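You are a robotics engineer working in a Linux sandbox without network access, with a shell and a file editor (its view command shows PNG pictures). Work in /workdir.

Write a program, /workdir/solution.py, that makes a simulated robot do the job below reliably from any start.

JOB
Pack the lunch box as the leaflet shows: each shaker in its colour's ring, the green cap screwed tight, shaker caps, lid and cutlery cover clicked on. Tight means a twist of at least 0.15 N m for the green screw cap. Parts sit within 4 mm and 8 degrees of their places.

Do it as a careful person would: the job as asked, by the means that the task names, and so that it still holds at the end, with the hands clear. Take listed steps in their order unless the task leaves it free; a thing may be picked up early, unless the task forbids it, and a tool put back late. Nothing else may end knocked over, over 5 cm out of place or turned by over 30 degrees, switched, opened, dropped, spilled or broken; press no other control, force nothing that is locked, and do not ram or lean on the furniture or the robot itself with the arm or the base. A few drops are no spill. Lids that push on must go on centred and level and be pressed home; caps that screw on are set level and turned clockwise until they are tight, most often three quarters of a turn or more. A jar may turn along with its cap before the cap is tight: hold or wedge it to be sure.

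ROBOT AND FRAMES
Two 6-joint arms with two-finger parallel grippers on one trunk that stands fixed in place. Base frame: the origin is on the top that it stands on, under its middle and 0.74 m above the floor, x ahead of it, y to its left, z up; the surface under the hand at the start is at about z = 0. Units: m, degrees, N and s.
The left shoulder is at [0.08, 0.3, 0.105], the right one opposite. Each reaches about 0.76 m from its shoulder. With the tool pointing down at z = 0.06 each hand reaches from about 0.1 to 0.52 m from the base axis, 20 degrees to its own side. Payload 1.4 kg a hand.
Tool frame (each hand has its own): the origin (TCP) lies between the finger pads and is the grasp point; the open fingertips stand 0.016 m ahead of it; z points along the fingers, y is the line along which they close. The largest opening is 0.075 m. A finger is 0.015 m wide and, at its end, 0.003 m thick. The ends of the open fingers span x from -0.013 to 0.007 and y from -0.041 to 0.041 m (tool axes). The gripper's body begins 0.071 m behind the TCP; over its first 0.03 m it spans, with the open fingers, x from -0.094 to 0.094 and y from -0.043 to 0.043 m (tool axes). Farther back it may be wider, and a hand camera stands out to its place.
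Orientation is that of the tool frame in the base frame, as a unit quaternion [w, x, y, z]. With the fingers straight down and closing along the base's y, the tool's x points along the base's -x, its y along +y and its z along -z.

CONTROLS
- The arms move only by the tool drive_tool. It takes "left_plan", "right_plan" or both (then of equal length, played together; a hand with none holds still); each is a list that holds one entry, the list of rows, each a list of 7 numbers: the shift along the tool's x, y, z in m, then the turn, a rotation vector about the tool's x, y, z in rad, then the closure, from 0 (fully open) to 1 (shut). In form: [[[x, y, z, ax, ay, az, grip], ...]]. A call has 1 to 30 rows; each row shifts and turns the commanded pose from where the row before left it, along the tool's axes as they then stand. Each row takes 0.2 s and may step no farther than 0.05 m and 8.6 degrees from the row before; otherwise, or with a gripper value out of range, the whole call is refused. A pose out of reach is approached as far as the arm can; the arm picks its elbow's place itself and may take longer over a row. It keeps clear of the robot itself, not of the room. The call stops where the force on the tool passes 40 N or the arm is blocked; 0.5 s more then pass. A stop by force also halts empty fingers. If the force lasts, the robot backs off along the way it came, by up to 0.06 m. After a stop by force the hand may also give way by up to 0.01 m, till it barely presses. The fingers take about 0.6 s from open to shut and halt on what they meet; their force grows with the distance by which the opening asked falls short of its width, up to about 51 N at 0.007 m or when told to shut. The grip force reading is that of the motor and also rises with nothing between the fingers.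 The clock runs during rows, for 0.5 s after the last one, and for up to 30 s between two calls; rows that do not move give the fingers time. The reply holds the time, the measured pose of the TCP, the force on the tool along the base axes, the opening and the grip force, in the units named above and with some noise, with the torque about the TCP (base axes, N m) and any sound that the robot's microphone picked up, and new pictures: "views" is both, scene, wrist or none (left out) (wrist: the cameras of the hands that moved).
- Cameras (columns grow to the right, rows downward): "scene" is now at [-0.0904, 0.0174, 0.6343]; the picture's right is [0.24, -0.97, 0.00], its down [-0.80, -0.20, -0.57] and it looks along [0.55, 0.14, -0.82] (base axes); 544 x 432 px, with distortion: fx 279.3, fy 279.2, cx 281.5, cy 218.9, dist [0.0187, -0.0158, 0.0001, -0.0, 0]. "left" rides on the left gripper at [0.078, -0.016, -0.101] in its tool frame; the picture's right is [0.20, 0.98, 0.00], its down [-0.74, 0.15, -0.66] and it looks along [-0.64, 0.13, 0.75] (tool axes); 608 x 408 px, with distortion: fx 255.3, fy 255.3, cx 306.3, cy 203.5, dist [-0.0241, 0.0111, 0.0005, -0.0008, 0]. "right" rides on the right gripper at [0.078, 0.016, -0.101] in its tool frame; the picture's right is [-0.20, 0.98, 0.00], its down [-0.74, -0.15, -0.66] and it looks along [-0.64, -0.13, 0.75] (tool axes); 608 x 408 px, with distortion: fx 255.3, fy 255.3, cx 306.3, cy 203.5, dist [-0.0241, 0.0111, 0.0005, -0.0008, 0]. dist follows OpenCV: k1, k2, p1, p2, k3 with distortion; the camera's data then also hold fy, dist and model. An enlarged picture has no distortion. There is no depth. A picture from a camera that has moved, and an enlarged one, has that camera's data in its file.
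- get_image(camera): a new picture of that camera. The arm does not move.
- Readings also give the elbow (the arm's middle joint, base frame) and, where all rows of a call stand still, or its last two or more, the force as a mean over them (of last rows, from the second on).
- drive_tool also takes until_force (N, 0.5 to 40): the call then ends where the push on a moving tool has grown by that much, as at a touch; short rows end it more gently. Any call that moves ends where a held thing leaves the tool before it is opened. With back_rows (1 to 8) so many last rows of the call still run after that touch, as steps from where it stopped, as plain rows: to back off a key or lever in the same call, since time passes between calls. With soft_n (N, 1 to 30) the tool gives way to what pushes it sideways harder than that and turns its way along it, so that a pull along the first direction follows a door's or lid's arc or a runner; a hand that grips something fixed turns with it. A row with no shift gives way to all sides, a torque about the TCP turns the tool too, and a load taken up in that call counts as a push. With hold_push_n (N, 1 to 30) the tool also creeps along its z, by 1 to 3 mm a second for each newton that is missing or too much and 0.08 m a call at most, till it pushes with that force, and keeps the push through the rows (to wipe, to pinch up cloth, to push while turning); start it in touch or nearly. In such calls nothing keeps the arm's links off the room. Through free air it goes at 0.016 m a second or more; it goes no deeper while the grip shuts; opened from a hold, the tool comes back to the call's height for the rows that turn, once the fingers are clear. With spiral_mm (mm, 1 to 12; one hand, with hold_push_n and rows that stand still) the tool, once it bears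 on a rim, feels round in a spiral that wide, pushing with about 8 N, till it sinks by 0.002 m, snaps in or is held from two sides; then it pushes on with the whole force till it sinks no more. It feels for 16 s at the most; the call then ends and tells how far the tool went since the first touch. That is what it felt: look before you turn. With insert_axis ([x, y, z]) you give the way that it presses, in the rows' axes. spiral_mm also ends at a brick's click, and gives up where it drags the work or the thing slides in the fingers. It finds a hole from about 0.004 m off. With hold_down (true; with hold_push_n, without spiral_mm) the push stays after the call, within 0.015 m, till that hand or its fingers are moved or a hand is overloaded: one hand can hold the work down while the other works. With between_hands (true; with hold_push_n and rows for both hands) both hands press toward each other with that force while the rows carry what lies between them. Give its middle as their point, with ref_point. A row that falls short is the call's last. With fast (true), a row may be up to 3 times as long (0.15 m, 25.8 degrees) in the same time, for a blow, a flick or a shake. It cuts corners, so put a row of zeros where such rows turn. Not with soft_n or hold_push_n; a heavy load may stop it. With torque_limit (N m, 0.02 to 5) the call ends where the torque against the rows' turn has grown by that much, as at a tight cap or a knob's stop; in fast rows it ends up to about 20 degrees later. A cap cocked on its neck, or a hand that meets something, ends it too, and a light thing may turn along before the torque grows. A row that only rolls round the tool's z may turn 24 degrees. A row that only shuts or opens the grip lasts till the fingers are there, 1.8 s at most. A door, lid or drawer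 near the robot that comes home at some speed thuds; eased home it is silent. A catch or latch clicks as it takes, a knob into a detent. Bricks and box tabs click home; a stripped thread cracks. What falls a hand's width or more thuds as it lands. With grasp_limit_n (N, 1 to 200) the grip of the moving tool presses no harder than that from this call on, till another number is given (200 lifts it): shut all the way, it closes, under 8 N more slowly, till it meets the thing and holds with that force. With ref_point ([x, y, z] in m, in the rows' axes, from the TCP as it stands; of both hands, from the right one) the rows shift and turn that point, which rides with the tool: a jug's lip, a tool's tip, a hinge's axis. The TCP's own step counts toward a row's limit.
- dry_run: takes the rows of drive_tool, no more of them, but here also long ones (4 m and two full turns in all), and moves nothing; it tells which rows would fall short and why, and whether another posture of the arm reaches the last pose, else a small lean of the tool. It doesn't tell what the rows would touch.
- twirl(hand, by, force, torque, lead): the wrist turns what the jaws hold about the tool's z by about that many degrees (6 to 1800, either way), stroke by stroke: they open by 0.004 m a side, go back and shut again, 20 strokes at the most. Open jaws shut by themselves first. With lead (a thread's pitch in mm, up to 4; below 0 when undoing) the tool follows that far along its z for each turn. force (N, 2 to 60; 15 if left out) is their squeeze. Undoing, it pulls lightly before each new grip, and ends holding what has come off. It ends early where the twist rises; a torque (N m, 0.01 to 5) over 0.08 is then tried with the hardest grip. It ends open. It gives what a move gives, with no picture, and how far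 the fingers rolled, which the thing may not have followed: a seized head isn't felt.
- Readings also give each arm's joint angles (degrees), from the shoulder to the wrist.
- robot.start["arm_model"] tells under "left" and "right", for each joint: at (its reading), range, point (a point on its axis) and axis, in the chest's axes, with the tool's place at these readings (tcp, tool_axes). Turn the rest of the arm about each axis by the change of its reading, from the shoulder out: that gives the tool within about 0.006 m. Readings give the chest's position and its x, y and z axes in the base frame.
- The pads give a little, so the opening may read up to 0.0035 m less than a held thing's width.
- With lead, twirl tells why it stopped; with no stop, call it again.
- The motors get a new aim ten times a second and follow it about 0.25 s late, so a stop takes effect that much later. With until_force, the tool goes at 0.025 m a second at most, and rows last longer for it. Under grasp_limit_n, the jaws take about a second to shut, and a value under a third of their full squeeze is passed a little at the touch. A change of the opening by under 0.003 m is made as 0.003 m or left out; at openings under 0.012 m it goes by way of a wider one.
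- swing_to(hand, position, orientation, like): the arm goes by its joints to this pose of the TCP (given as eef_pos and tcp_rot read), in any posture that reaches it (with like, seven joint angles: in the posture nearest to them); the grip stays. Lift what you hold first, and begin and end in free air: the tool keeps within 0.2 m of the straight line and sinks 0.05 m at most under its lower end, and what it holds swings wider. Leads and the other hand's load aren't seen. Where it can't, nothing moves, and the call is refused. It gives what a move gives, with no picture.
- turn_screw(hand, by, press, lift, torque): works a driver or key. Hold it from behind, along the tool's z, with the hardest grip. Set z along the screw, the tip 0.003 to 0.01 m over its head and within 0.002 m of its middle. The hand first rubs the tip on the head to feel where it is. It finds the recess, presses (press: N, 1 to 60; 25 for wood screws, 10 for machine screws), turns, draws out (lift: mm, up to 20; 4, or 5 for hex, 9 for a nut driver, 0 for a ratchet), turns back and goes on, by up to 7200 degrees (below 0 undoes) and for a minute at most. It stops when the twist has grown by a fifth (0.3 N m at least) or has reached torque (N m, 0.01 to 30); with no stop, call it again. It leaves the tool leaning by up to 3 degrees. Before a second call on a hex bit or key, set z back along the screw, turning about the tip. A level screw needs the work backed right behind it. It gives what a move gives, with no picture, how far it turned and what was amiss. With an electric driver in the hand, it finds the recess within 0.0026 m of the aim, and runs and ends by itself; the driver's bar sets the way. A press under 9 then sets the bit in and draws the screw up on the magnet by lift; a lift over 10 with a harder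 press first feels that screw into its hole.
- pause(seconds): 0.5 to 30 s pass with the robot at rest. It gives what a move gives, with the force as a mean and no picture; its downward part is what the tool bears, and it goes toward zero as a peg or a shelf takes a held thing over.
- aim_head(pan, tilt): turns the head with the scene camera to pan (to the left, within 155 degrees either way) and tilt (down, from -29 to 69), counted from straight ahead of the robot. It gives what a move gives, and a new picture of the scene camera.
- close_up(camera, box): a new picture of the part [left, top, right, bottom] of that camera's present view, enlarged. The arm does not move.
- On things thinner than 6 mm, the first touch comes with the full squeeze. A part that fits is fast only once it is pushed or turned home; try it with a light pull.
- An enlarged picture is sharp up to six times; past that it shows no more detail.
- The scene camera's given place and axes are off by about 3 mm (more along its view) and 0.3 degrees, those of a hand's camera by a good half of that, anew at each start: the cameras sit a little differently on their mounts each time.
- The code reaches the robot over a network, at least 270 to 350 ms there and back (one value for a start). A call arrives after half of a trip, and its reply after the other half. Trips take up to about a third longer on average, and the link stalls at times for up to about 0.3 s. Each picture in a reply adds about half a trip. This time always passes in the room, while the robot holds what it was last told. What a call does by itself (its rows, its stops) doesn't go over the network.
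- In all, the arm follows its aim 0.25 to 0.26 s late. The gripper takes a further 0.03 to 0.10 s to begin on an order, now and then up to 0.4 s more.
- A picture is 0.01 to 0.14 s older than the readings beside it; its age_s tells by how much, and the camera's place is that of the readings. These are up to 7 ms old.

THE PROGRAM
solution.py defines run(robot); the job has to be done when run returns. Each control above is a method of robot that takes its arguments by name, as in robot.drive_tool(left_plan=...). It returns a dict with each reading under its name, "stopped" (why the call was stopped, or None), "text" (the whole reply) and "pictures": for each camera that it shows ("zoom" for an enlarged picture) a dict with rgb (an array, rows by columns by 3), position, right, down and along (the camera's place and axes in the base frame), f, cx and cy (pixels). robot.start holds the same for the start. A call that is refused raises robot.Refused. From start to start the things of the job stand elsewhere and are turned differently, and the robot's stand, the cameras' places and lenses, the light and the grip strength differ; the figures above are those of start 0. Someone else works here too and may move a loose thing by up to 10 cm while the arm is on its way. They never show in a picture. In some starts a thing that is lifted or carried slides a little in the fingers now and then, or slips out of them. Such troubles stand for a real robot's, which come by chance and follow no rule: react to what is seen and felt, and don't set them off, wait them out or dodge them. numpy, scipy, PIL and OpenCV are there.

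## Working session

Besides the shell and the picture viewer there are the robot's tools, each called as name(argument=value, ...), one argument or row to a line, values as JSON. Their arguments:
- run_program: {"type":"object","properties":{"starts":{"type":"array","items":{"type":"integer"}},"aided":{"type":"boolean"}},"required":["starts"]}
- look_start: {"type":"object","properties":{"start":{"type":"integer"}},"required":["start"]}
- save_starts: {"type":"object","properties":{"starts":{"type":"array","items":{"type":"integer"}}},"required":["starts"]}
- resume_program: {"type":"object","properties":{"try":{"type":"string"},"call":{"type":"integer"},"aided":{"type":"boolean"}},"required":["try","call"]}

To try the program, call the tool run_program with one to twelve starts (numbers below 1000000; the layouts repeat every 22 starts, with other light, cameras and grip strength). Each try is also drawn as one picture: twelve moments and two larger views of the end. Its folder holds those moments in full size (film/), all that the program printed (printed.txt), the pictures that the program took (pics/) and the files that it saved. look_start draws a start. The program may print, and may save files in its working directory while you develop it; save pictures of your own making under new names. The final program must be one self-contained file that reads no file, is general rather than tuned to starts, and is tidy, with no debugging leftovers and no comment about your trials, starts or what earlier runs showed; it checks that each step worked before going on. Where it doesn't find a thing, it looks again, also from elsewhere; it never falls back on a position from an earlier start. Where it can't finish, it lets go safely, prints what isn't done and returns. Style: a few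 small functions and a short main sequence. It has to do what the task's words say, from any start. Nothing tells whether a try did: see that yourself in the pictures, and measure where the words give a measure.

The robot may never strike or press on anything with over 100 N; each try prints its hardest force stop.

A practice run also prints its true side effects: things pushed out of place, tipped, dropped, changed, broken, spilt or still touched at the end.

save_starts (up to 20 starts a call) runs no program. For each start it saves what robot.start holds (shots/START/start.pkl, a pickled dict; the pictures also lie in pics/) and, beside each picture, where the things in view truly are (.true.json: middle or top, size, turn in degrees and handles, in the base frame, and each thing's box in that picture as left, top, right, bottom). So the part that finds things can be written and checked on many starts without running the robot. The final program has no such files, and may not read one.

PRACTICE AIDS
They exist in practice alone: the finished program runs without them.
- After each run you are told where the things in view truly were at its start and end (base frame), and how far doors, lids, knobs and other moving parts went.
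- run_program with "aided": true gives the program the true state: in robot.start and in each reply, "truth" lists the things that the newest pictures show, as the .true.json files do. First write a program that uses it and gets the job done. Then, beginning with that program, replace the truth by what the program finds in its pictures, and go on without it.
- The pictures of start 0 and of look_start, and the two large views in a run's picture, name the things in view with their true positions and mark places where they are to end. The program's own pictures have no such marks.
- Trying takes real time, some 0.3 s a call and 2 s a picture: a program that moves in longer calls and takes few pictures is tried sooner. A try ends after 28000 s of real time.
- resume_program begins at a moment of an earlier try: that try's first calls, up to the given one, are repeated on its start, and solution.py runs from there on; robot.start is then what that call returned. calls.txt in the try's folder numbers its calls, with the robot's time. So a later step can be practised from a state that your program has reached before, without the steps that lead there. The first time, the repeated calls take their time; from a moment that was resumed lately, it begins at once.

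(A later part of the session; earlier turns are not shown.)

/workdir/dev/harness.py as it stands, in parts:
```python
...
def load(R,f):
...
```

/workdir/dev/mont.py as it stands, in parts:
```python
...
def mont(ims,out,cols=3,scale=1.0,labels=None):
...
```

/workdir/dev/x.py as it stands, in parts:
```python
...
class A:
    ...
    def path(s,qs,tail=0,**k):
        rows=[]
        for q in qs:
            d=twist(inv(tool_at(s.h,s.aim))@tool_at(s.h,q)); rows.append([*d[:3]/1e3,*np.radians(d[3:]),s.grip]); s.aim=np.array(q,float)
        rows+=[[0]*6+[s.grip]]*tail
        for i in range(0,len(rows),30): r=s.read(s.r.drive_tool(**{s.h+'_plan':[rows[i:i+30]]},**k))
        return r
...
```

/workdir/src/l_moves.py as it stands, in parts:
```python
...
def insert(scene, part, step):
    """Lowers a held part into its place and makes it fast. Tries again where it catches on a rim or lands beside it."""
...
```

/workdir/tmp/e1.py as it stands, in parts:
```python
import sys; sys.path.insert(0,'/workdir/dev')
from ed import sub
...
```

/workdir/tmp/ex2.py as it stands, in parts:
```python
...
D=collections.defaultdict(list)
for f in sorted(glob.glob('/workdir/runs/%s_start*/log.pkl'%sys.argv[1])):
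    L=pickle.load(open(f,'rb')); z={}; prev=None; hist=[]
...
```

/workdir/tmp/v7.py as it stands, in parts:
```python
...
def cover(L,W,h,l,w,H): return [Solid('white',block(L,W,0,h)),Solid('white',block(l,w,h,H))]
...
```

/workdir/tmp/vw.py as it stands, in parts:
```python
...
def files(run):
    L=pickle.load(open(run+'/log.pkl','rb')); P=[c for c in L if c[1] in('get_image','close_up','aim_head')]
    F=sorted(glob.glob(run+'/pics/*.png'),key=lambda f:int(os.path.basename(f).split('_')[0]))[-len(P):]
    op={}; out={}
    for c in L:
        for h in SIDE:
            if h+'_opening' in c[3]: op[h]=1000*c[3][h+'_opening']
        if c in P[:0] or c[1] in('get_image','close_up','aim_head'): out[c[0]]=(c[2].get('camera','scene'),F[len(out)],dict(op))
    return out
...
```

```bash
cd /workdir && ls runs/049_start300 && ls runs/049_start300/pics | wc -l && ls runs/049_start300/pics | tail -30 && grep -n -i "aim_head\|close_up" runs/049_start300/calls.txt | tail -30 | cut -c1-200; cat dev/mont.py; ls runs/049_start300/film
```

```text
calls.txt
film
film.png
pics
printed.txt
solution.py
320
856_left.json
856_left.png
861_left.json
861_left.png
864_left.json
864_left.png
866_zoom.json
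866_zoom.png
880_left.json
880_left.png
881_zoom.json
881_zoom.png
896_left.json
896_left.png
901_left.json
901_left.png
907_scene.json
907_scene.png
908_zoom.json
908_zoom.png
915_left.json
915_left.png
918_left.json
918_left.png
924_left.json
924_left.png
935_left.json
935_left.png
936_left.json
936_left.png
327:327 739.4 s close_up
339:339 762.7 s close_up
358:358 801.8 s close_up
361:361 807.3 s close_up
373:373 832.4 s close_up
393:393 874.1 s close_up
396:396 879.8 s close_up
409:409 904.8 s close_up
427:427 942.8 s close_up
443:443 974.2 s close_up
465:465 1020.2 s close_up
479:479 1047.7 s close_up
498:498 1085.9 s close_up
511:511 1111.6 s close_up
531:531 1149.2 s close_up
544:544 1176.3 s close_up
565:565 1220.4 s close_up
577:577 1244.2 s close_up
597:597 1278.2 s close_up
609:609 1300.0 s close_up
632:632 1340.7 s close_up
644:644 1362.3 s close_up
722:722 1555.5 s aim_head
723:723 1556.0 s close_up
771:771 1659.5 s close_up
783:783 1683.9 s close_up
805:805 1723.1 s close_up
819:819 1752.2 s close_up
845:845 1805.2 s aim_head
846:846 1805.7 s close_up
import sys,cv2,numpy as np
def mont(ims,out,cols=3,scale=1.0,labels=None):
    ims=[cv2.imread(i)[:,:,::-1] if isinstance(i,str) else i for i in ims]
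    h=max(i.shape[0] for i in ims); w=max(i.shape[1] for i in ims)
    rows=(len(ims)+cols-1)//cols
    W=np.zeros((rows*h,cols*w,3),np.uint8)
    for k,i in enumerate(ims):
        i=np.ascontiguousarray(i).copy()
        if labels: cv2.putText(i,str(labels[k]),(4,16),0,0.55,(255,0,255),1,cv2.LINE_AA)
        W[k//cols*h:k//cols*h+i.shape[0],k%cols*w:k%cols*w+i.shape[1]]=i
    if scale!=1: W=cv2.resize(W,None,fx=scale,fy=scale,interpolation=cv2.INTER_AREA if scale<1 else cv2.INTER_CUBIC)
    cv2.imwrite(out,W[:,:,::-1])
if __name__=='__main__':
    import os
    f=sys.argv[3:]
    mont(f,'/workdir/tmp/a.png',int(sys.argv[1]),float(sys.argv[2]),[os.path.basename(x)[:-4] for x in f])
def plot(panels,out='/workdir/tmp/a.png',W=1400,H=130,xs=None):
    col=[(255,80,0),(0,0,255),(0,150,0),(150,0,150),(0,150,150),(0,0,0)]
    ims=[]
    for k,ser in enumerate(panels):
        im=np.full((H,W,3),255,np.uint8); lo=min(np.min(s) for s in ser); hi=max(np.max(s) for s in ser)+1e-9
        for s,c in zip(ser,col):
            x=np.linspace(60,W-5,len(s)) if xs is None else 60+(W-65)*(xs[k]-xs[k].min())/np.ptp(xs[k])
            pts=np.c_[x,H-5-(H-10)*(np.asarray(s)-lo)/(hi-lo)].astype(np.int32)
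            if xs is None: cv2.polylines(im,[pts],False,c,1,cv2.LINE_AA)
            else:
                for q in pts: cv2.circle(im,tuple(map(int,q)),2,c,-1)
        cv2.putText(im,'%.2f'%hi,(0,12),0,.45,(0,0,0));cv2.putText(im,'%.2f'%lo,(0,H-4),0,.45,(0,0,0)); im[-1]=0
        ims.append(im)
    cv2.imwrite(out,np.vstack(ims))
00_0s.png
01_38s.png
02_88s.png
03_196s.png
04_313s.png
05_482s.png
06_664s.png
07_820s.png
08_1015s.png
09_1387s.png
10_1637s.png
11_1913s.png
```

View /workdir/runs/049_start300/film.png

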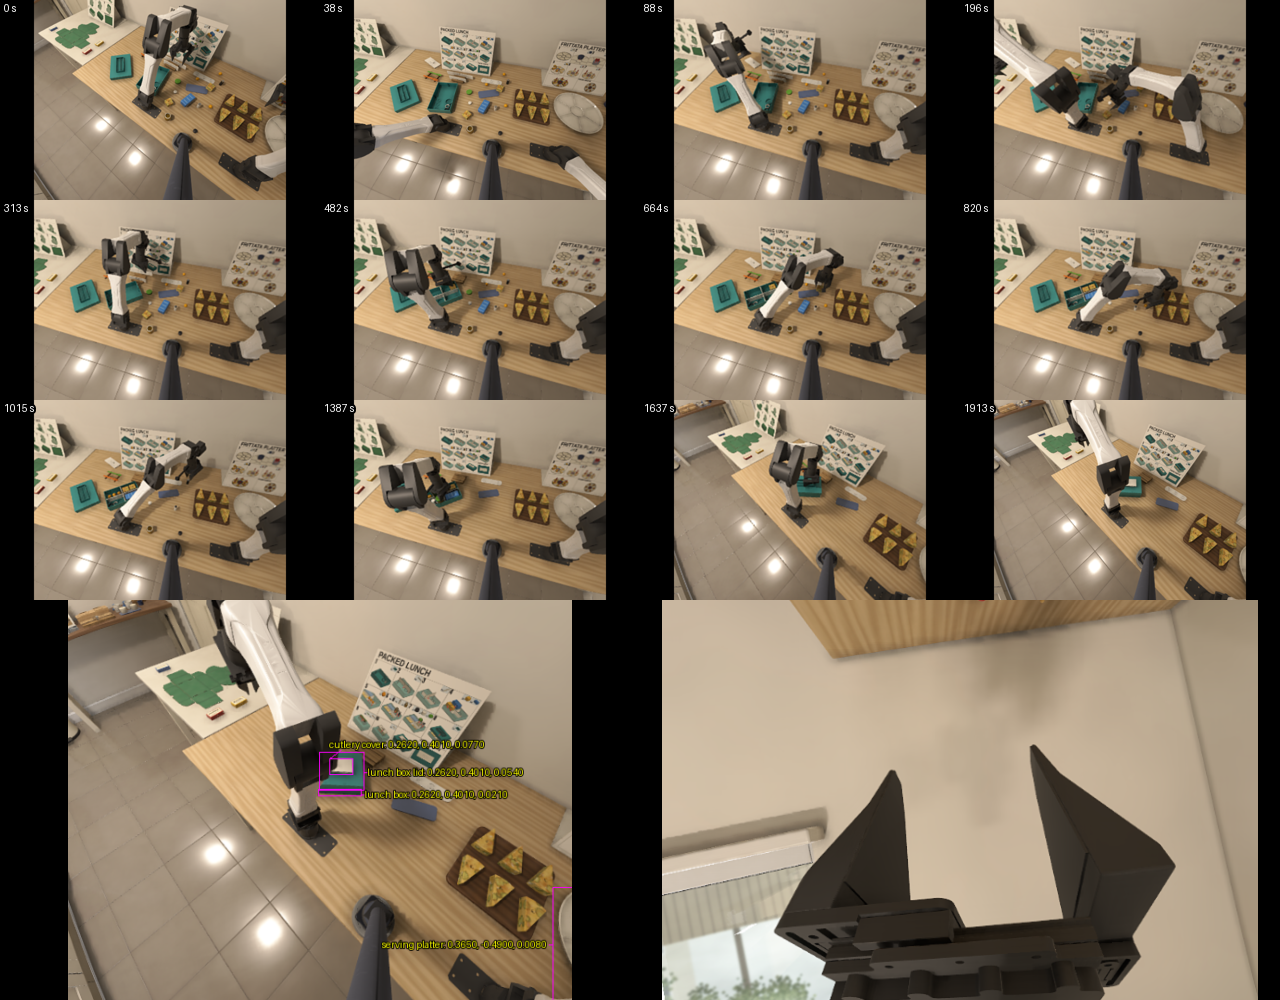

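```bash
cd /workdir && cat > dev/ver.py <<'EOF'
"""ver.py RUN: montages of the head close-ups before the lid and before the cover."""
import sys,glob,os,re,json,cv2,numpy as np
sys.path.insert(0,'/workdir/dev')
from mont import mont
run=sys.argv[1]
A,B,L,M=[],[],[],[]
for d in sorted(glob.glob('/workdir/runs/%s_start*'%run),key=lambda s:int(s.split('start')[1])):
    fs=sorted(glob.glob(d+'/pics/*.png'),key=lambda f:int(os.path.basename(f).split('_')[0]))
    hz=[b for a,b in zip(fs,fs[1:]) if a.endswith('_scene.png') and b.endswith('_zoom.png') and int(os.path.basename(b).split('_')[0])>400]
    # the head close-ups of inspect stand alone (one zoom after one scene picture)
    alone=[z for z in hz if not (fs.index(z)+1<len(fs) and fs[fs.index(z)+1].endswith('_zoom.png') and json.load(open(fs[fs.index(z)+1][:-3]+'json')).get('position')==json.load(open(z[:-3]+'json')).get('position'))]
    print(os.path.basename(d),[os.path.basename(z)[:-9] for z in alone])
    for z in alone:
        im=cv2.imread(z)[:,:,::-1]; s=480/max(im.shape[1],im.shape[0]*480/380); im=cv2.resize(im,None,fx=s,fy=s,interpolation=cv2.INTER_AREA)
        hsv=cv2.cvtColor(np.ascontiguousarray(im),cv2.COLOR_RGB2HSV)
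        A.append(im); L.append(d.split('start')[1]+' #'+os.path.basename(z)[:-9])
for k in range(0,len(A),12):
    mont(A[k:k+12],'/workdir/tmp/v%d.png'%(k//12),4,1.0,L[k:k+12])
EOF
python3 dev/ver.py 049
```

```text
049_start300 ['783', '908']
049_start301 ['726', '845']
049_start302 ['756', '920']
049_start303 ['759', '888']
049_start304 ['750', '869']
049_start305 ['766', '891']
049_start306 ['815', '1014']
049_start307 ['860', '977']
049_start308 ['829', '953']
049_start309 ['711', '844']
049_start310 ['717', '834']
049_start311 ['753', '948']
```

View /workdir/tmp/v0.png

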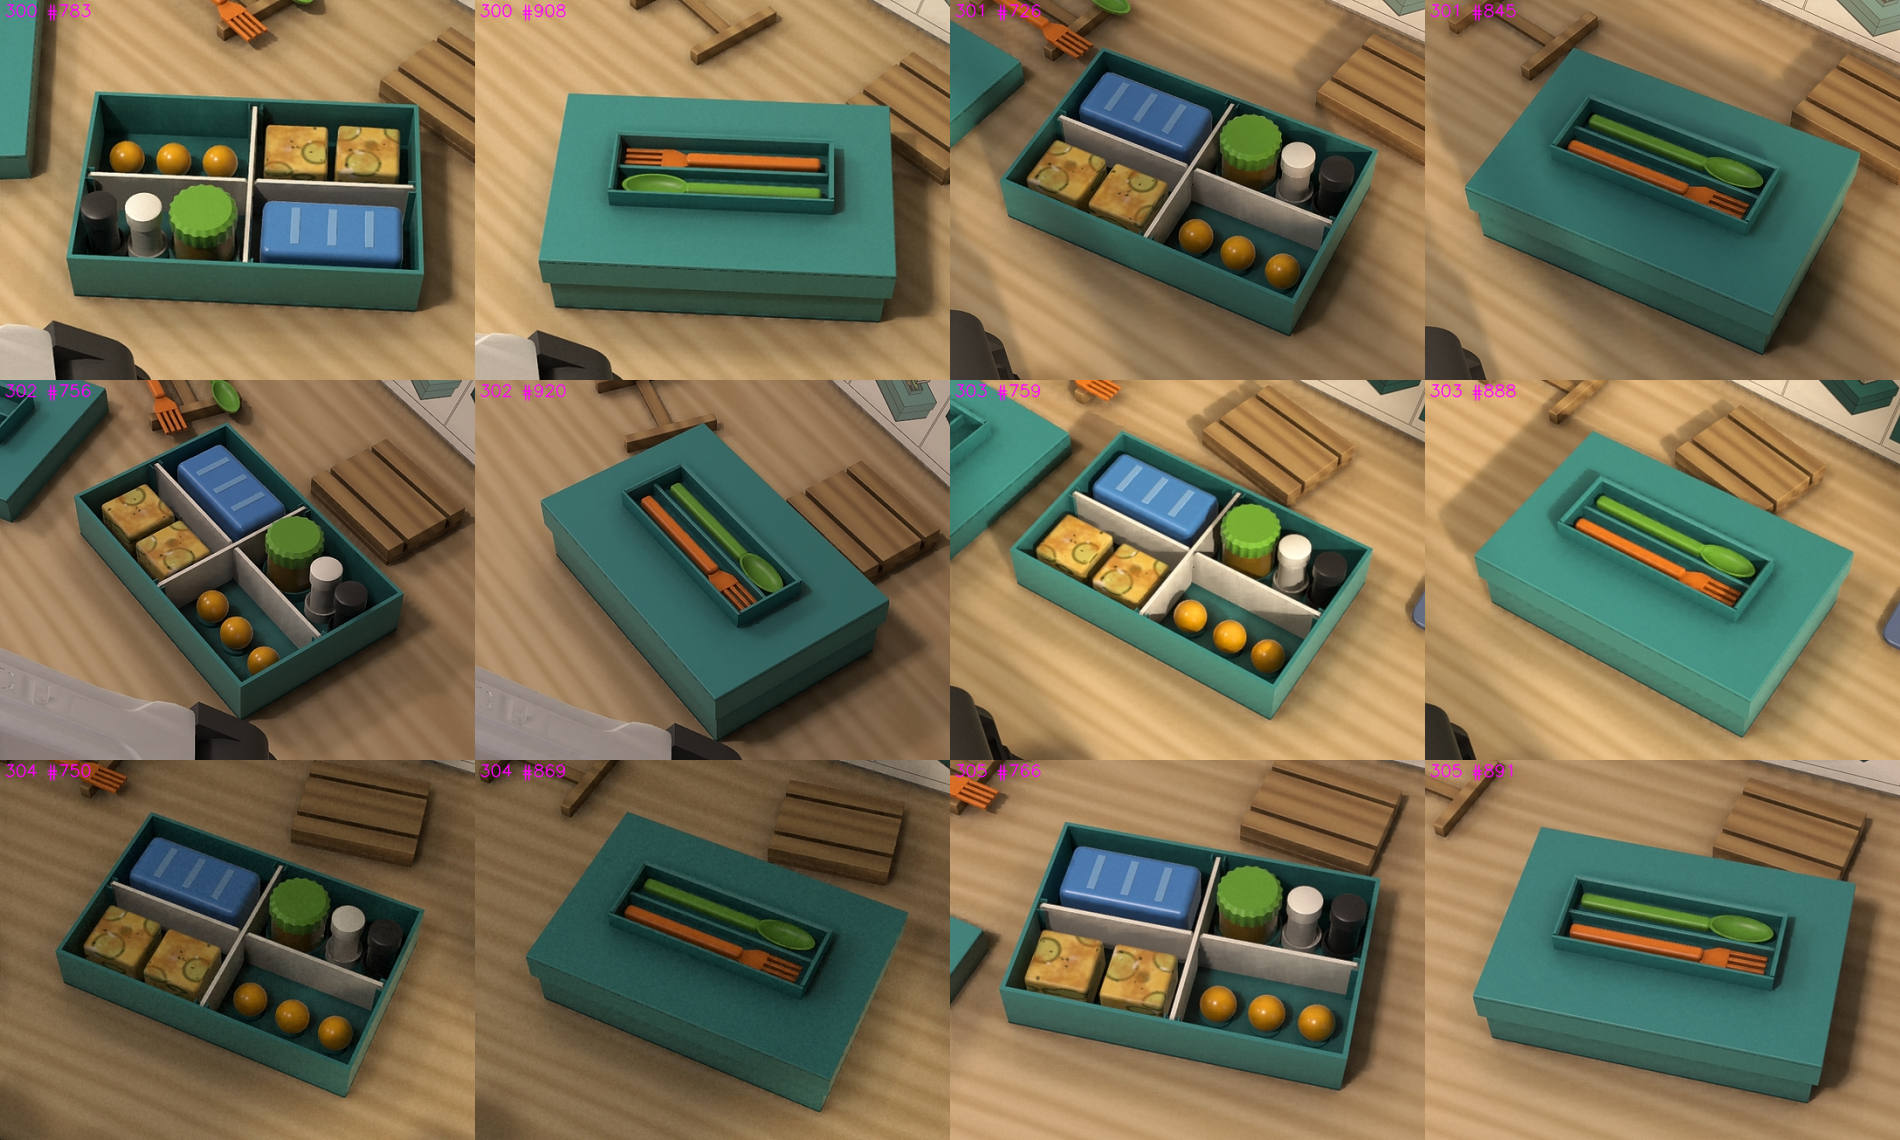

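View /workdir/tmp/v1.png

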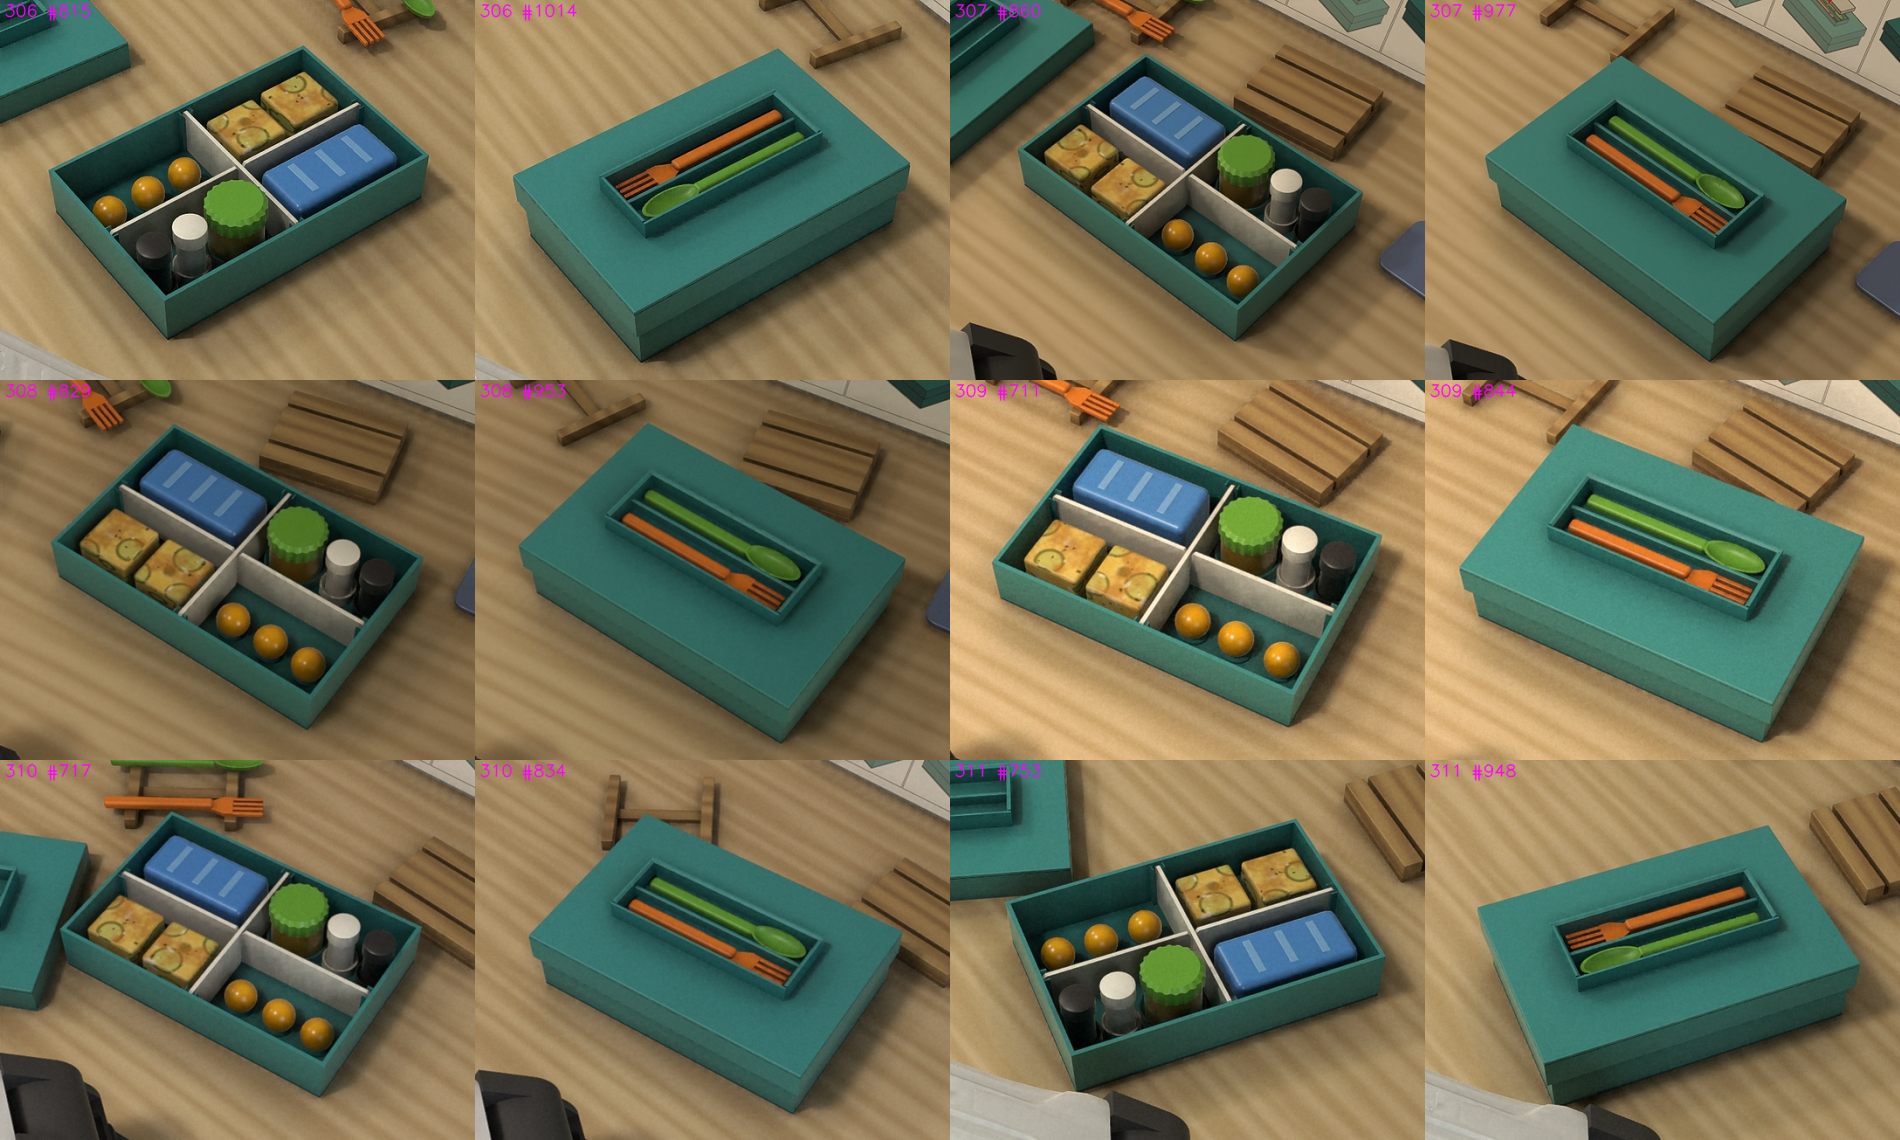

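```bash
cd /workdir && cmp solution.py tmp/solution_049.py && cmp solution.py runs/049_start300/solution.py; sed -n 1,60p dev/acc.py; for s in $(seq 300 311); do echo $s $(grep -A1 aim_head runs/049_start$s/calls.txt | grep close_up | awk '$1>400{print $1}') ; done; sed -n 660,724p runs/049_start300/calls.txt | cut -c1-160 | tail -12
```

```text
import sys,re,glob,numpy as np
NOM={'frittata 1':(-81.5,-35.75),'frittata 2':(-30.5,-35.75),'ice pack':(-55.75,35.75),'spoon':(0,13.3),'fork':(0,-13.3),'tomato 1':(88.7,-35.75),'tomato 2':(22.9,-35.75),'tomato 3':(55.8,-35.75)}
out={}
for d in sorted(sum((glob.glob('/workdir/runs/%s_*'%r) for r in sys.argv[1:]),[])):
    V=None;A=None
    if not __import__("os").path.exists(d+"/log.txt"): continue
    for l in open(d+'/log.txt'):
        num=lambda s:np.array(s.replace(',',' ').split(),float)
        if l.startswith('---'): name=l[4:l.index('#')].strip()
        if 'verify '+(name if 'name' in dir() else '#') in l: V=num(re.findall(r'\[(.*?)\]',l)[-1])
        if l.startswith('  TRUE [') and name in NOM: out.setdefault(name.rstrip(' 12 3'),[]).append((num(re.findall(r'\[(.*?)\]',l)[0])[:2]-NOM[name],V,d[-3:]))
for n,L in out.items():
    T=np.array([t for t,v,_ in L]); V=np.array([v for t,v,_ in L])
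    print(n,len(T),'true mean',T.mean(0).round(1),'sd',T.std(0).round(1),'| seen-true mean',(V-T).mean(0).round(1),'sd',(V-T).std(0).round(1),'worst',[(s,*t.round(1).tolist(),*v.tolist()) for t,v,s in sorted(L,key=lambda x:-np.linalg.norm(x[0]))[:4]])
300 723 846
301 670 787
302 702 863
303 701 828
304 691 808
305 708 831
306 758 953
307 803 918
308 769 891
309 654 784
310 662 777
311 698 889
713 1530.2 s drive_tool
714 1531.8 s drive_tool
715 1533.5 s drive_tool
716 1535.7 s drive_tool
717 1536.8 s swing_to
718 1543.6 s drive_tool
719 1547.1 s drive_tool
720 1548.2 s swing_to
721 1553.8 s drive_tool
722 1555.5 s aim_head
723 1556.0 s close_up
724 1557.5 s swing_to
```

```bash
cd /workdir && cat src/g_arm.py | sed -n 1,209p; grep -n "^[A-Z_, ]* = " src/c_parts.py | cut -c1-170
```

```text
# ---------------------------------------------------------------- arms

LAG = np.array([0.45, 0.55, 0.7, 0.8, 0.8, 0.68])
STIFFNESS = np.radians([80, 80, 80, 10, 10, 10])
ROW_UNITS = np.repeat([0.001, np.pi / 180], 3)
WIDEST, SINK = 75.0, (0, 0, -10)
# An arm's errors: shift of its foot, offsets of its joints, give of its big and small joints, pose of its tool.
USUAL_ERRORS = np.r_[np.zeros(9), 0.07, 0.5, np.zeros(6)]
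ERROR_SPREAD = np.r_[8, 8, 8, 1, 1, 1, 2.5, 2.5, 2.5, 0.04, 0.2, 1.2, 1.2, 1.2, 0.2, 0.2, 0.2]


class Trouble(Exception):
    """A step did not work."""


def joint_errors(errors, joints):
    return errors[3:9] + np.repeat(errors[9:11], 3) * burden(joints)


def true_tool(hand, errors, joints):
    return pose(errors[:3]) @ tool_at(hand, joints + joint_errors(errors, joints)) @ pose(errors[11:14], errors[14:])


class Arm:
    """One arm. `joints` are as read, `goal` is where they were last sent, and `pose` is where the tool truly is."""

    def __init__(self, robot, hand):
        self.robot, self.hand = robot, hand
        self.errors, self.lag = USUAL_ERRORS.copy(), {way: LAG.copy() for way in (-1, 1)}
        self.aim, self.sent, self.sense, self.sag = None, None, np.zeros(6), np.zeros(6)
        self.closure, self.squeeze, self.push, self.snapped, self.refused = 0.0, 200, 0, False, []
        self.read(robot.start)
        self.goal = self.joints
        self.frame = View(robot.start['pictures'][hand])
        self.mount = self.stated_mount = inv(tool_at(hand, self.joints)) @ self.frame.pose

    def read(self, reply):
        rotation = Rotation.from_quat(np.roll(reply[self.hand + '_tcp_rot'], -1)).as_rotvec(degrees=True)
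        self.joints = joints_for(self.hand, pose(1000 * np.array(reply[self.hand + '_eef_pos']), rotation))
        self.opening, self.torque = 1000 * reply[self.hand + '_opening'], reply[self.hand + '_moment'][2]
        self.clench = reply[self.hand + '_grasp_force']
        self.load = reply.get(self.hand + '_mean force', reply[self.hand + '_contact_force'])[2]
        self.snapped |= 'snap' in reply.get('text', '')

    @property
    def pose(self):
        return self.tool(self.joints)

    @property
    def gape(self):
        """How wide the fingers are open, or are about to be."""
        return max(self.opening, (1 - self.closure) * WIDEST)

    def tool(self, joints):
        return true_tool(self.hand, self.errors, joints)

    def camera(self, joints, errors):
        return true_tool(self.hand, errors, joints) @ self.mount

    def solve(self, tool):
        """The joint readings at which the tool truly has this pose."""
        joints = joints_for(self.hand, pose(-self.errors[:3]) @ tool @ pose(-self.errors[11:14], -self.errors[14:]))
        return joints - joint_errors(self.errors, joints - self.errors[3:9])

    def bodies(self):
        limbs = links(self.hand, self.joints + joint_errors(self.errors, self.joints))
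        return hand_bodies(self.pose, self.opening) + [(solids, pose(self.errors[:3]) @ at) for solids, at in zip(LIMBS, limbs)]

    def regain(self):
        """Makes the commanded pose known again. It drifts with time, and jumps when either arm is stopped."""
        self.sense, self.sag, self.push = np.zeros(6), np.zeros(6), 0
        for rise in (0, 8, 20):
            aim = np.clip(joints_for(self.hand, shift(z=rise) @ tool_at(self.hand, self.joints)), LOWEST, HIGHEST)
            tool = tool_at(self.hand, aim)
            tool[:3, 3] = tool[:3, 3].round(1)
            orientation = np.roll(Rotation.from_matrix(tool[:3, :3]).as_quat(), 1)
            try:
                self.read(self.robot.swing_to(hand=self.hand, position=list(tool[:3, 3] / 1000), orientation=list(orientation)))
            except self.robot.Refused:
                continue
            self.aim, self.goal, self.sent = aim, aim, tool
            return
        self.aim, self.goal, self.sent = self.joints, self.joints, tool_at(self.hand, self.joints)

    def _rows(self, aim):
        """The fewest rows that take the command to these joint angles. The robot takes rows to four decimals."""
        aim = np.clip(aim, LOWEST - (0, 0, 1.5, 0, 0, 0), HIGHEST)
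        for count in range(int(abs(aim - self.aim).max() / 12) + 1, 200):
            sent, rows = self.sent, []
            for joints in np.linspace(self.aim, aim, count + 1)[1:]:
                rows.append((twist(inv(sent) @ tool_at(self.hand, joints)) * ROW_UNITS).round(4))
                sent = sent @ pose(*np.split(rows[-1] / ROW_UNITS, 2))
            if (norm(np.reshape(rows / ROW_UNITS, (-1, 2, 3)), axis=2) < (45, 8.4)).all():
                break
        self.aim, self.sent = aim, sent
        return [[*row, self.closure] for row in rows]

    def command(self, aims):
        """Sends the command through these joint angles, and lets the arm come to rest unless it pushes.

        When a light grip settles, the robot takes that for a loss and stops; then the move is taken up again."""
        rows = [row for aim in [*aims, *[aims[-1]] * (0 if self.push else 2)] for row in self._rows(aim)]
        for first in range(0, len(rows), 30):
            reply = self.robot.drive_tool(**{self.hand + '_plan': [rows[first:first + 30]]}, grasp_limit_n=self.squeeze)
            self.read(reply)
            if 'out of reach' in reply['text'] and 'at its end' not in reply['text']:
                self.refused.append(self.joints)
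            if reply['stopped'] or 'out of reach' in reply['text']:
                meant = self.goal, self.sense, self.sag, self.push
                self.regain()
                if self.squeeze < LIGHT and self.clench > 0.7 and 'left the tool' in str(reply['stopped']):
                    self.goal, self.sense, self.sag, self.push = meant
                    return self.command(aims[norm(np.subtract(aims, self.joints), axis=1).argmin():])
                raise Trouble(f'the {self.hand} arm was stopped: {reply["stopped"] or "out of reach"}')

    def lead(self, joints, force):
        """How far the command has to lead the soft joints for the tool to push straight down."""
        heights = np.array([tool_at(self.hand, joints + step)[2, 3] for step in np.r_[np.zeros((1, 6)), 0.01 * np.eye(6)]])
        return -force * np.degrees(heights[1:] - heights[0]) / 10 / STIFFNESS

    def follow(self, path):
        """Takes the joints along a path. The command leads each joint by what its friction holds it back."""
        if self.aim is None:
            self.regain()
        aims = []
        for joints in path:
            moved = joints - self.goal
            self.sense, self.goal = np.where(abs(moved) > 0.03, np.sign(moved), self.sense), joints
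            lag = np.where(self.sense > 0, self.lag[1], self.lag[-1]) + (0, 0.055 * abs(burden(joints)[1]), 0, 0, 0, 0)
            aims.append(joints + self.sense * lag + self.sag + (self.push and self.lead(joints, self.push)))
        self.command(aims)

    def land(self, tool, within, path, onward):
        """Brings the tool to a pose, each joint the way that it will go on, and again while it is off. Learns friction."""
        joints, self.sag = self.solve(tool), np.zeros(6)
        sense = np.where(self.solve(shift(*onward) @ tool) - joints < -0.1, -1, 1)
        for _ in range(6):
            self.follow([*path, *(joints - sense * back for back in (1.5, 1.5, 0.9, 0.5, 0.2, 0))])
            slight = np.clip(joints - self.joints, -0.3, 0.3)
            for way, lag in self.lag.items():
                self.lag[way] = np.clip(lag + 0.3 * (sense == way) * way * slight, LAG - 0.35, LAG + 0.35)
            if norm((self.pose - tool)[:3, 3] * (1, 1, 0.3)) < within:
                break
            path, self.sag = (), self.sag + 0.7 * np.clip(joints - self.joints - slight, -1.5, 1.5)

    def line(self, start, end, step):
        """The joint angles along a straight line between two poses of the tool."""
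        way = twist(inv(start) @ end)
        shares = np.linspace(0, 1, int(max(norm(way[:3]), 1.5 * norm(way[3:])) / step) + 2)[1:]
        return [self.solve(start @ pose(share * way[:3], share * way[3:])) for share in shares]

    def slide(self, tool, step=8):
        self.follow(self.line(self.tool(self.goal), tool, step))

    def settle(self, tool, soft=False):
        """Lowers the tool onto a pose, by short stages that make up for the joints' lag, or till it meets something.
        Gives how far it is left above the pose."""
        start = self.tool(self.goal)[2, 3] - tool[2, 3]
        for up in [up for up in (20, 16, 12, 8, 4) if up < start - 1] + [0, 0, 0]:
            turning_back = self.sense * (self.solve(shift(z=up) @ tool) - self.goal) < -0.03
            self.sag = self.sag * ~turning_back
            self.slide(shift(z=up) @ tool, 8 if up == 20 else 2)
            short = self.pose[2, 3] - tool[2, 3]
            if self.load > (3.5 if soft else 4.5) and short > up + 1 or not up and short < 0.7:
                break
            self.sag = self.sag + 0.7 * np.clip(self.goal - self.joints, -1, 1)
        note('    settle', up, round(self.load, 1), twist(inv(tool) @ self.pose)[:3].round(1))
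        return short

    def feel(self):
        """Feels round for the hole that a held thing stands beside, and pushes it in."""
        rows = [[[0, 0, 0, 0, 0, 0, self.closure]] * 3]
        self.read(self.robot.drive_tool(**{self.hand + '_plan': rows}, grasp_limit_n=self.squeeze, hold_push_n=10,
                                        spiral_mm=5, insert_axis=list(-self.pose[2, :3])))
        self.regain()

    def press(self, force):
        self.push = force
        self.follow([self.goal])

    def relax(self):
        """Takes all load off what the tool touches."""
        self.sense, self.sag, self.push, self.goal = np.zeros(6), np.zeros(6), 0, self.joints
        self.follow([self.goal])

    def grip(self, opening, force=200):
        """Moves the fingers. The jolt of that can make the robot stop; then they are told once more."""
        self.closure, self.squeeze = float(np.clip(1 - opening / WIDEST, 0, 1)), force
        try:
            self.command([self.aim])
        except Trouble:
            self.command([self.aim])

    def look(self, points=None):
        """A picture from the hand's camera: all of it, or enlarged to show some points."""
        if points is None:
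            view = View(self.robot.get_image(camera=self.hand)['pictures'][self.hand])
        else:
            self.frame.pose = self.camera(self.joints, self.errors)
            view = View(self.robot.close_up(camera=self.hand, box=self.frame.crop(points))['pictures']['zoom'])
        self.joints = view.joints = joints_for(self.hand, view.pose @ inv(self.stated_mount))
        view.opening = self.opening
        return self.place(view)

    def place(self, view):
        """Gives a view of this arm its true pose, and the hand as a screen."""
        view.pose = self.camera(view.joints, self.errors)
        view.screens = hand_bodies(self.tool(view.joints), view.opening)
        return view
4:COLOURS = {
21:LIGHT = 5  # A grip under so many newtons is one for soft food.
82:FLOOR, ROW = 3.6, 35.75
83:POT_X, SALT_X, PEPPER_X, SEATS_X = 28.6, 66.6, 95.3, (88.7, 22.9, 55.8)
84:BOX = Kind([Solid('teal', block(226, 146, 0, 42), block(220, 140, FLOOR, 42)),
89:LID = Kind([Solid('teal', block(233.5, 153.5, 0, 25)),
92:COVER = Kind([Solid('white', block(157, 62.6, 0, 9)), Solid('white', block(48.5, 11.4, 9, 20))], 180, 5,
94:LONG_DIVIDER, SHORT_DIVIDER = divider(219, 18, -55), divider(139, 0, -24)
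95:ICE_PACK = Kind([Solid('blue', rounded(92, 46, 0, 36, 5.7))], 180, 5, holds=[(0, 0, 0, 46)], pads=(19, 33), force=25)
96:FRITTATA = Kind([Solid('yellow', rounded(42.6, 42.6, 0, 30, 2.7))], 90, 4, holds=[(0, 0, 0, 43)], pads=(13, 28), force=3)
97:TOMATO = Kind([Solid('tomato', globe(12.3) + (0, 0, 12))], 0, 2.5, holds=[(0, 0, 0, 24)], pads=(8.5, 18), force=3)
98:POT = Kind([Solid('amber', drum(20, 0, 34)), Solid('white', lathe([(17.2, 34), (17.2, 42.7), (16, 44)]), drum(14, 34, 44))],
100:SALT, PEPPER, WHITE_CAP, BLACK_CAP = shaker('white'), shaker('black'), shaker_cap('white'), shaker_cap('black')
101:GREEN_CAP = Kind([Solid('green', lathe([(21.2, 0), (21.2, 11.9), (18.5, 15.5)]))], 0, 3, holds=[(0, 0, 0, 43)], pads=(1.5, 12))
102:SPOON = cutlery('green', lathe([(6, 0.2), (10, 8)]) * (2.24, 1, 1) + (46, 0, 0))
103:FORK = cutlery('orange', np.r_[block(31.5, 20, 2.5, 5.5, 51.75), block(1, 9, 2.5, 5.5, 25.5)])
104:CUTLERY = (SPOON, FORK)
106:LEAFLET = Kind([Solid('teal', carried(turn(y=30), block(0.6, 94.5, 13, 75, -0.3, -150))),
108:BOARD = Kind([Solid('walnut', block(240, 226, 0, 10)), Solid('yellow', block(214, 200, 10, 40))], 180, 9, merit=0.2)
109:TRAY = Kind([Solid('slate', block(146, 62, 0, 6))], 180, 6)
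110:DISH = Kind([Solid('white', block(163, 46, 0, 6))], 180, 5)
111:RACK = Kind([Solid('oak', block(100, 15, 0, 19, 0, y)) for y in (-31, -13, 13, 31)], 180, 5)
112:REST = Kind([Solid('oak', block(10, 86, 0, 12, x)) for x in (-42, 42)], 180, 5)
113:RACKED = Kind([Solid('white', block(219, 3, 6, 42, 0, 22)), Solid('white', block(139, 3, 6, 42, 0, -22)), *RACK.solids], 360, 5, 2)
115:THINGS = {'leaflet': LEAFLET, 'box': BOX, 'lid': LID, 'cover': COVER, 'rack': RACK, 'long divider': LONG_DIVIDER,
```

```bash
cd /workdir && cat > dev/probe_truth.py <<'EOF'
import numpy as np
PLACES = {'frittata square': [(-81.5, -35.75), (-30.5, -35.75)], 'ice pack': [(-55.75, 35.75)],
          'orange tomato': [(88.7, -35.75), (22.9, -35.75), (55.8, -35.75)], 'pepper shaker': [(95.3, 35.75)],
          'salt shaker': [(66.6, 35.75)], 'dressing pot': [(28.6, 35.75)], 'black shaker cap': [(95.3, 35.75)],
          'white shaker cap': [(66.6, 35.75)], 'green screw cap': [(28.6, 35.75)], 'long divider': [(0, 0)], 'short divider': [(0, 0)]}
def run(robot):
    truth = robot.get_image(camera='scene')['truth']
    import json; json.dump(truth, open('truth.json', 'w'), default=lambda o: np.asarray(o).tolist())
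    print(str(truth)[:600])
EOF
cp dev/probe_truth.py solution.py; grep -n "truth" dev/harness.py | head
```

```text
11:    def __init__(s,robot): s.r=robot; s.Refused=robot.Refused; s.start=robot.start; s.n=0; s.truth={}; s.log=[]; s.t=0; s.kept=[]; s.lags=[]; s.see(robot.start)
15:        s.kept.append(dict(n=s.n,view=v,name=part.name,guess=fit.guess if guess is None else guess,hold=part.hold[1:],pose=fit.pose,tool=part.carrier.pose,hand=part.carrier.hand,parts={n:p.pose for n,p in s.scene.parts.items() if p.known},truth=dict(s.fresh)))
20:        for t in r.get('truth') or []: seen.setdefault(t['name'],[]).append(t)
21:        s.truth.update(seen); s.fresh=seen
40:    n=part.name.rstrip(' 123'); T=[truth_pose(t) for t in R.truth.get(TRUE.get(n,n),[])]
82:    n=part.name.rstrip(' 123'); T=R.truth.get(TRUE.get(n,n),[]); b=R.truth.get(base)
84:    t=min(T,key=lambda t:norm(truth_pose(t)[:3,3]-part.pose[:3,3]))
85:    return '%s tilt %s top %.0f%s'%(twist(inv(truth_pose(b[0]))@truth_pose(t))[[0,1,2,5]].round(1),t['tilt'],1000*t['foot_top_z'][1],'' if t['name'] in R.fresh and base in R.fresh else ' stale')
```

resume_program(
  try="049_start300",
  call=723,
  aided=true,
)

```text
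start 300: the program ran to its end; ended at 1557 s after 1 calls; force stops 0; side effects: none; picture: runs/050_start300/film.png
truly, at the start (base frame, m): lunch box middle [0.251, 0.389, 0.021], turned -170.0 degrees; long divider middle [0.476, 0.361, 0.024], turned -92.0 degrees; short divider middle [0.432, 0.363, 0.024], turned -92.0 degrees; ice pack middle [0.244, 0.103, 0.018], turned -14.0 degrees; frittata square middle [0.161, 0.193, 0.015], turned -117.0 degrees; frittata square middle [0.422, 0.028, 0.019], turned 175.0 degrees; orange tomato middle [0.584, 0.02, 0.012], turned 90.0 degrees; orange tomato middle [0.291, -0.035, 0.012], turned 178.0 degrees; orange tomato middle [0.442, 0.134, 0.012], turned 8.0 degrees; dressing pot middle [0.075, 0.143, 0.022], turned -81.0 degrees; salt shaker middle [0.251, 0.027, 0.022], turned 155.0 degrees; pepper shaker middle [0.501, -0.02, 0.022], turned 151.0 degrees; travel fork middle [0.395, 0.579, 0.016], turned -98.0 degrees; travel spoon middle [0.448, 0.572, 0.016], turned -98.0 degrees; green screw cap middle [0.343, 0.241, 0.008], turned 146.0 degrees; white shaker cap middle [0.255, 0.206, 0.006], turned -10.0 degrees
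truly, at the end (base frame, m): lunch box middle [0.263, 0.401, 0.021], turned 131.0 degrees; long divider middle [0.263, 0.401, 0.022], turned 131.0 degrees; short divider middle [0.262, 0.401, 0.022], turned -139.0 degrees; ice pack middle [0.27, 0.335, 0.022], turned -50.0 degrees; frittata square middle [0.343, 0.366, 0.019], turned 129.0 degrees; frittata square middle [0.309, 0.402, 0.019], turned 131.0 degrees; orange tomato middle [0.274, 0.442, 0.016], turned 69.0 degrees; orange tomato middle [0.231, 0.491, 0.016], turned -171.0 degrees; orange tomato middle [0.253, 0.466, 0.016], turned 154.0 degrees; dressing pot middle [0.216, 0.399, 0.026], turned 29.0 degrees; salt shaker middle [0.191, 0.428, 0.026], turned -180.0 degrees; pepper shaker middle [0.172, 0.45, 0.026], turned -34.0 degrees; travel fork middle [0.395, 0.579, 0.016], turned -98.0 degrees; travel spoon middle [0.448, 0.572, 0.016], turned -98.0 degrees; green screw cap middle [0.216, 0.399, 0.046], turned -150.0 degrees; white shaker cap middle [0.191, 0.428, 0.046], turned -15.0 degrees
[{'name': 'lunch box', 'centre': [0.263, 0.401, 0.021], 'size': [0.226, 0.146, 0.042], 'yaw': 131.0, 'tilt': 0, 'foot_top_z': [0.0, 0.042]}, {'name': 'long divider', 'centre': [0.263, 0.401, 0.022], 'size': [0.219, 0.003, 0.036], 'yaw': 131.0, 'tilt': 0, 'foot_top_z': [0.004, 0.04]}, {'name': 'short divider', 'centre': [0.262, 0.401, 0.022], 'size': [0.139, 0.003, 0.036], 'yaw': -139.0, 'tilt': 0, 'foot_top_z': [0.004, 0.04]}, {'name': 'ice pack', 'centre': [0.27, 0.335, 0.022], 'size': [0.092, 0.046, 0.036], 'yaw': -50.0, 'tilt': 0, 'foot_top_z': [0.004, 0.04]}, {'name': 'frittata square', 'c
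```

```bash
cd /workdir && cat > dev/tv.py <<'EOF'
"""tv.py DIR...: true offsets of the contents from their places, from the truth.json of a probe."""
import sys,json,glob,numpy as np
P = {'frittata square': ([(-81.5, -35.75), (-30.5, -35.75)],19,90), 'ice pack': ([(-55.75, 35.75)],22,180),
     'orange tomato': ([(88.7, -35.75), (22.9, -35.75), (55.8, -35.75)],16,0), 'pepper shaker': ([(95.3, 35.75)],26,0),
     'salt shaker': ([(66.6, 35.75)],26,0), 'dressing pot': ([(28.6, 35.75)],26,0), 'black shaker cap': ([(95.3, 35.75)],46,0),
     'white shaker cap': ([(66.6, 35.75)],46,0), 'green screw cap': ([(28.6, 35.75)],46,0), 'long divider': ([(0, 0)],22,90), 'short divider': ([(0, 0)],22,90)}
for f in sorted(sum((glob.glob('/workdir/runs/%s_*/truth.json'%r) for r in sys.argv[1:]),[])):
    T=json.load(open(f)); b=[t for t in T if t['name']=='lunch box'][0]; a=np.radians(b['yaw']); R=np.array([[np.cos(a),np.sin(a)],[-np.sin(a),np.cos(a)]])
    out=[];n=0;worst=(0,'');wa=(0,'')
    for t in T:
        if t['name'] in P:
            pl,z,per=P[t['name']]; xy=R@(1000*(np.array(t['centre'][:2])-b['centre'][:2])); d=min(np.hypot(np.linalg.norm(xy-p),1000*t['centre'][2]-z) for p in pl)
            ang=abs((t['yaw']-b['yaw']+per/2)%per-per/2) if per else 0
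            if 'tomato' not in t['name']: ang=max(ang,t['tilt'])
            n+=1; worst=max(worst,(round(d,1),t['name'])); wa=max(wa,(ang,t['name']))
            if d>3 or ang>5: out.append('%s %.1f mm %.0f deg'%(t['name'],d,ang))
    print(f.split('/')[-2],n,'parts; worst',worst,wa,out, '| others:',[(t['name'],t['centre'],t['yaw']) for t in T if t['name'] in('tomato dish','serving dish','divider holder') and 0])
EOF
python3 dev/tv.py 050; python3 -c "
import json
for t in json.load(open('runs/050_start300/truth.json')): print(t['name'],t['centre'],t['yaw'],t['tilt'])"; sed -i '$d' dev/probe_truth.py; cp dev/probe_truth.py solution.py
```

```text
050_start300 13 parts; worst (np.float64(3.1), 'frittata square') (2.0, 'frittata square') ['frittata square 3.1 mm 2 deg'] | others: []
lunch box [0.263, 0.401, 0.021] 131.0 0
long divider [0.263, 0.401, 0.022] 131.0 0
short divider [0.262, 0.401, 0.022] -139.0 0
ice pack [0.27, 0.335, 0.022] -50.0 0
frittata square [0.343, 0.366, 0.019] 129.0 0
frittata square [0.309, 0.402, 0.019] 131.0 0
orange tomato [0.274, 0.442, 0.016] 69.0 14
orange tomato [0.231, 0.491, 0.016] -171.0 6
orange tomato [0.253, 0.466, 0.016] 154.0 2
dressing pot [0.216, 0.399, 0.026] 29.0 0
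salt shaker [0.191, 0.428, 0.026] -180.0 0
pepper shaker [0.172, 0.45, 0.026] -34.0 0
travel fork [0.395, 0.579, 0.016] -98.0 0
travel spoon [0.448, 0.572, 0.016] -98.0 0
green screw cap [0.216, 0.399, 0.046] -150.0 0
white shaker cap [0.191, 0.428, 0.046] -15.0 0
```

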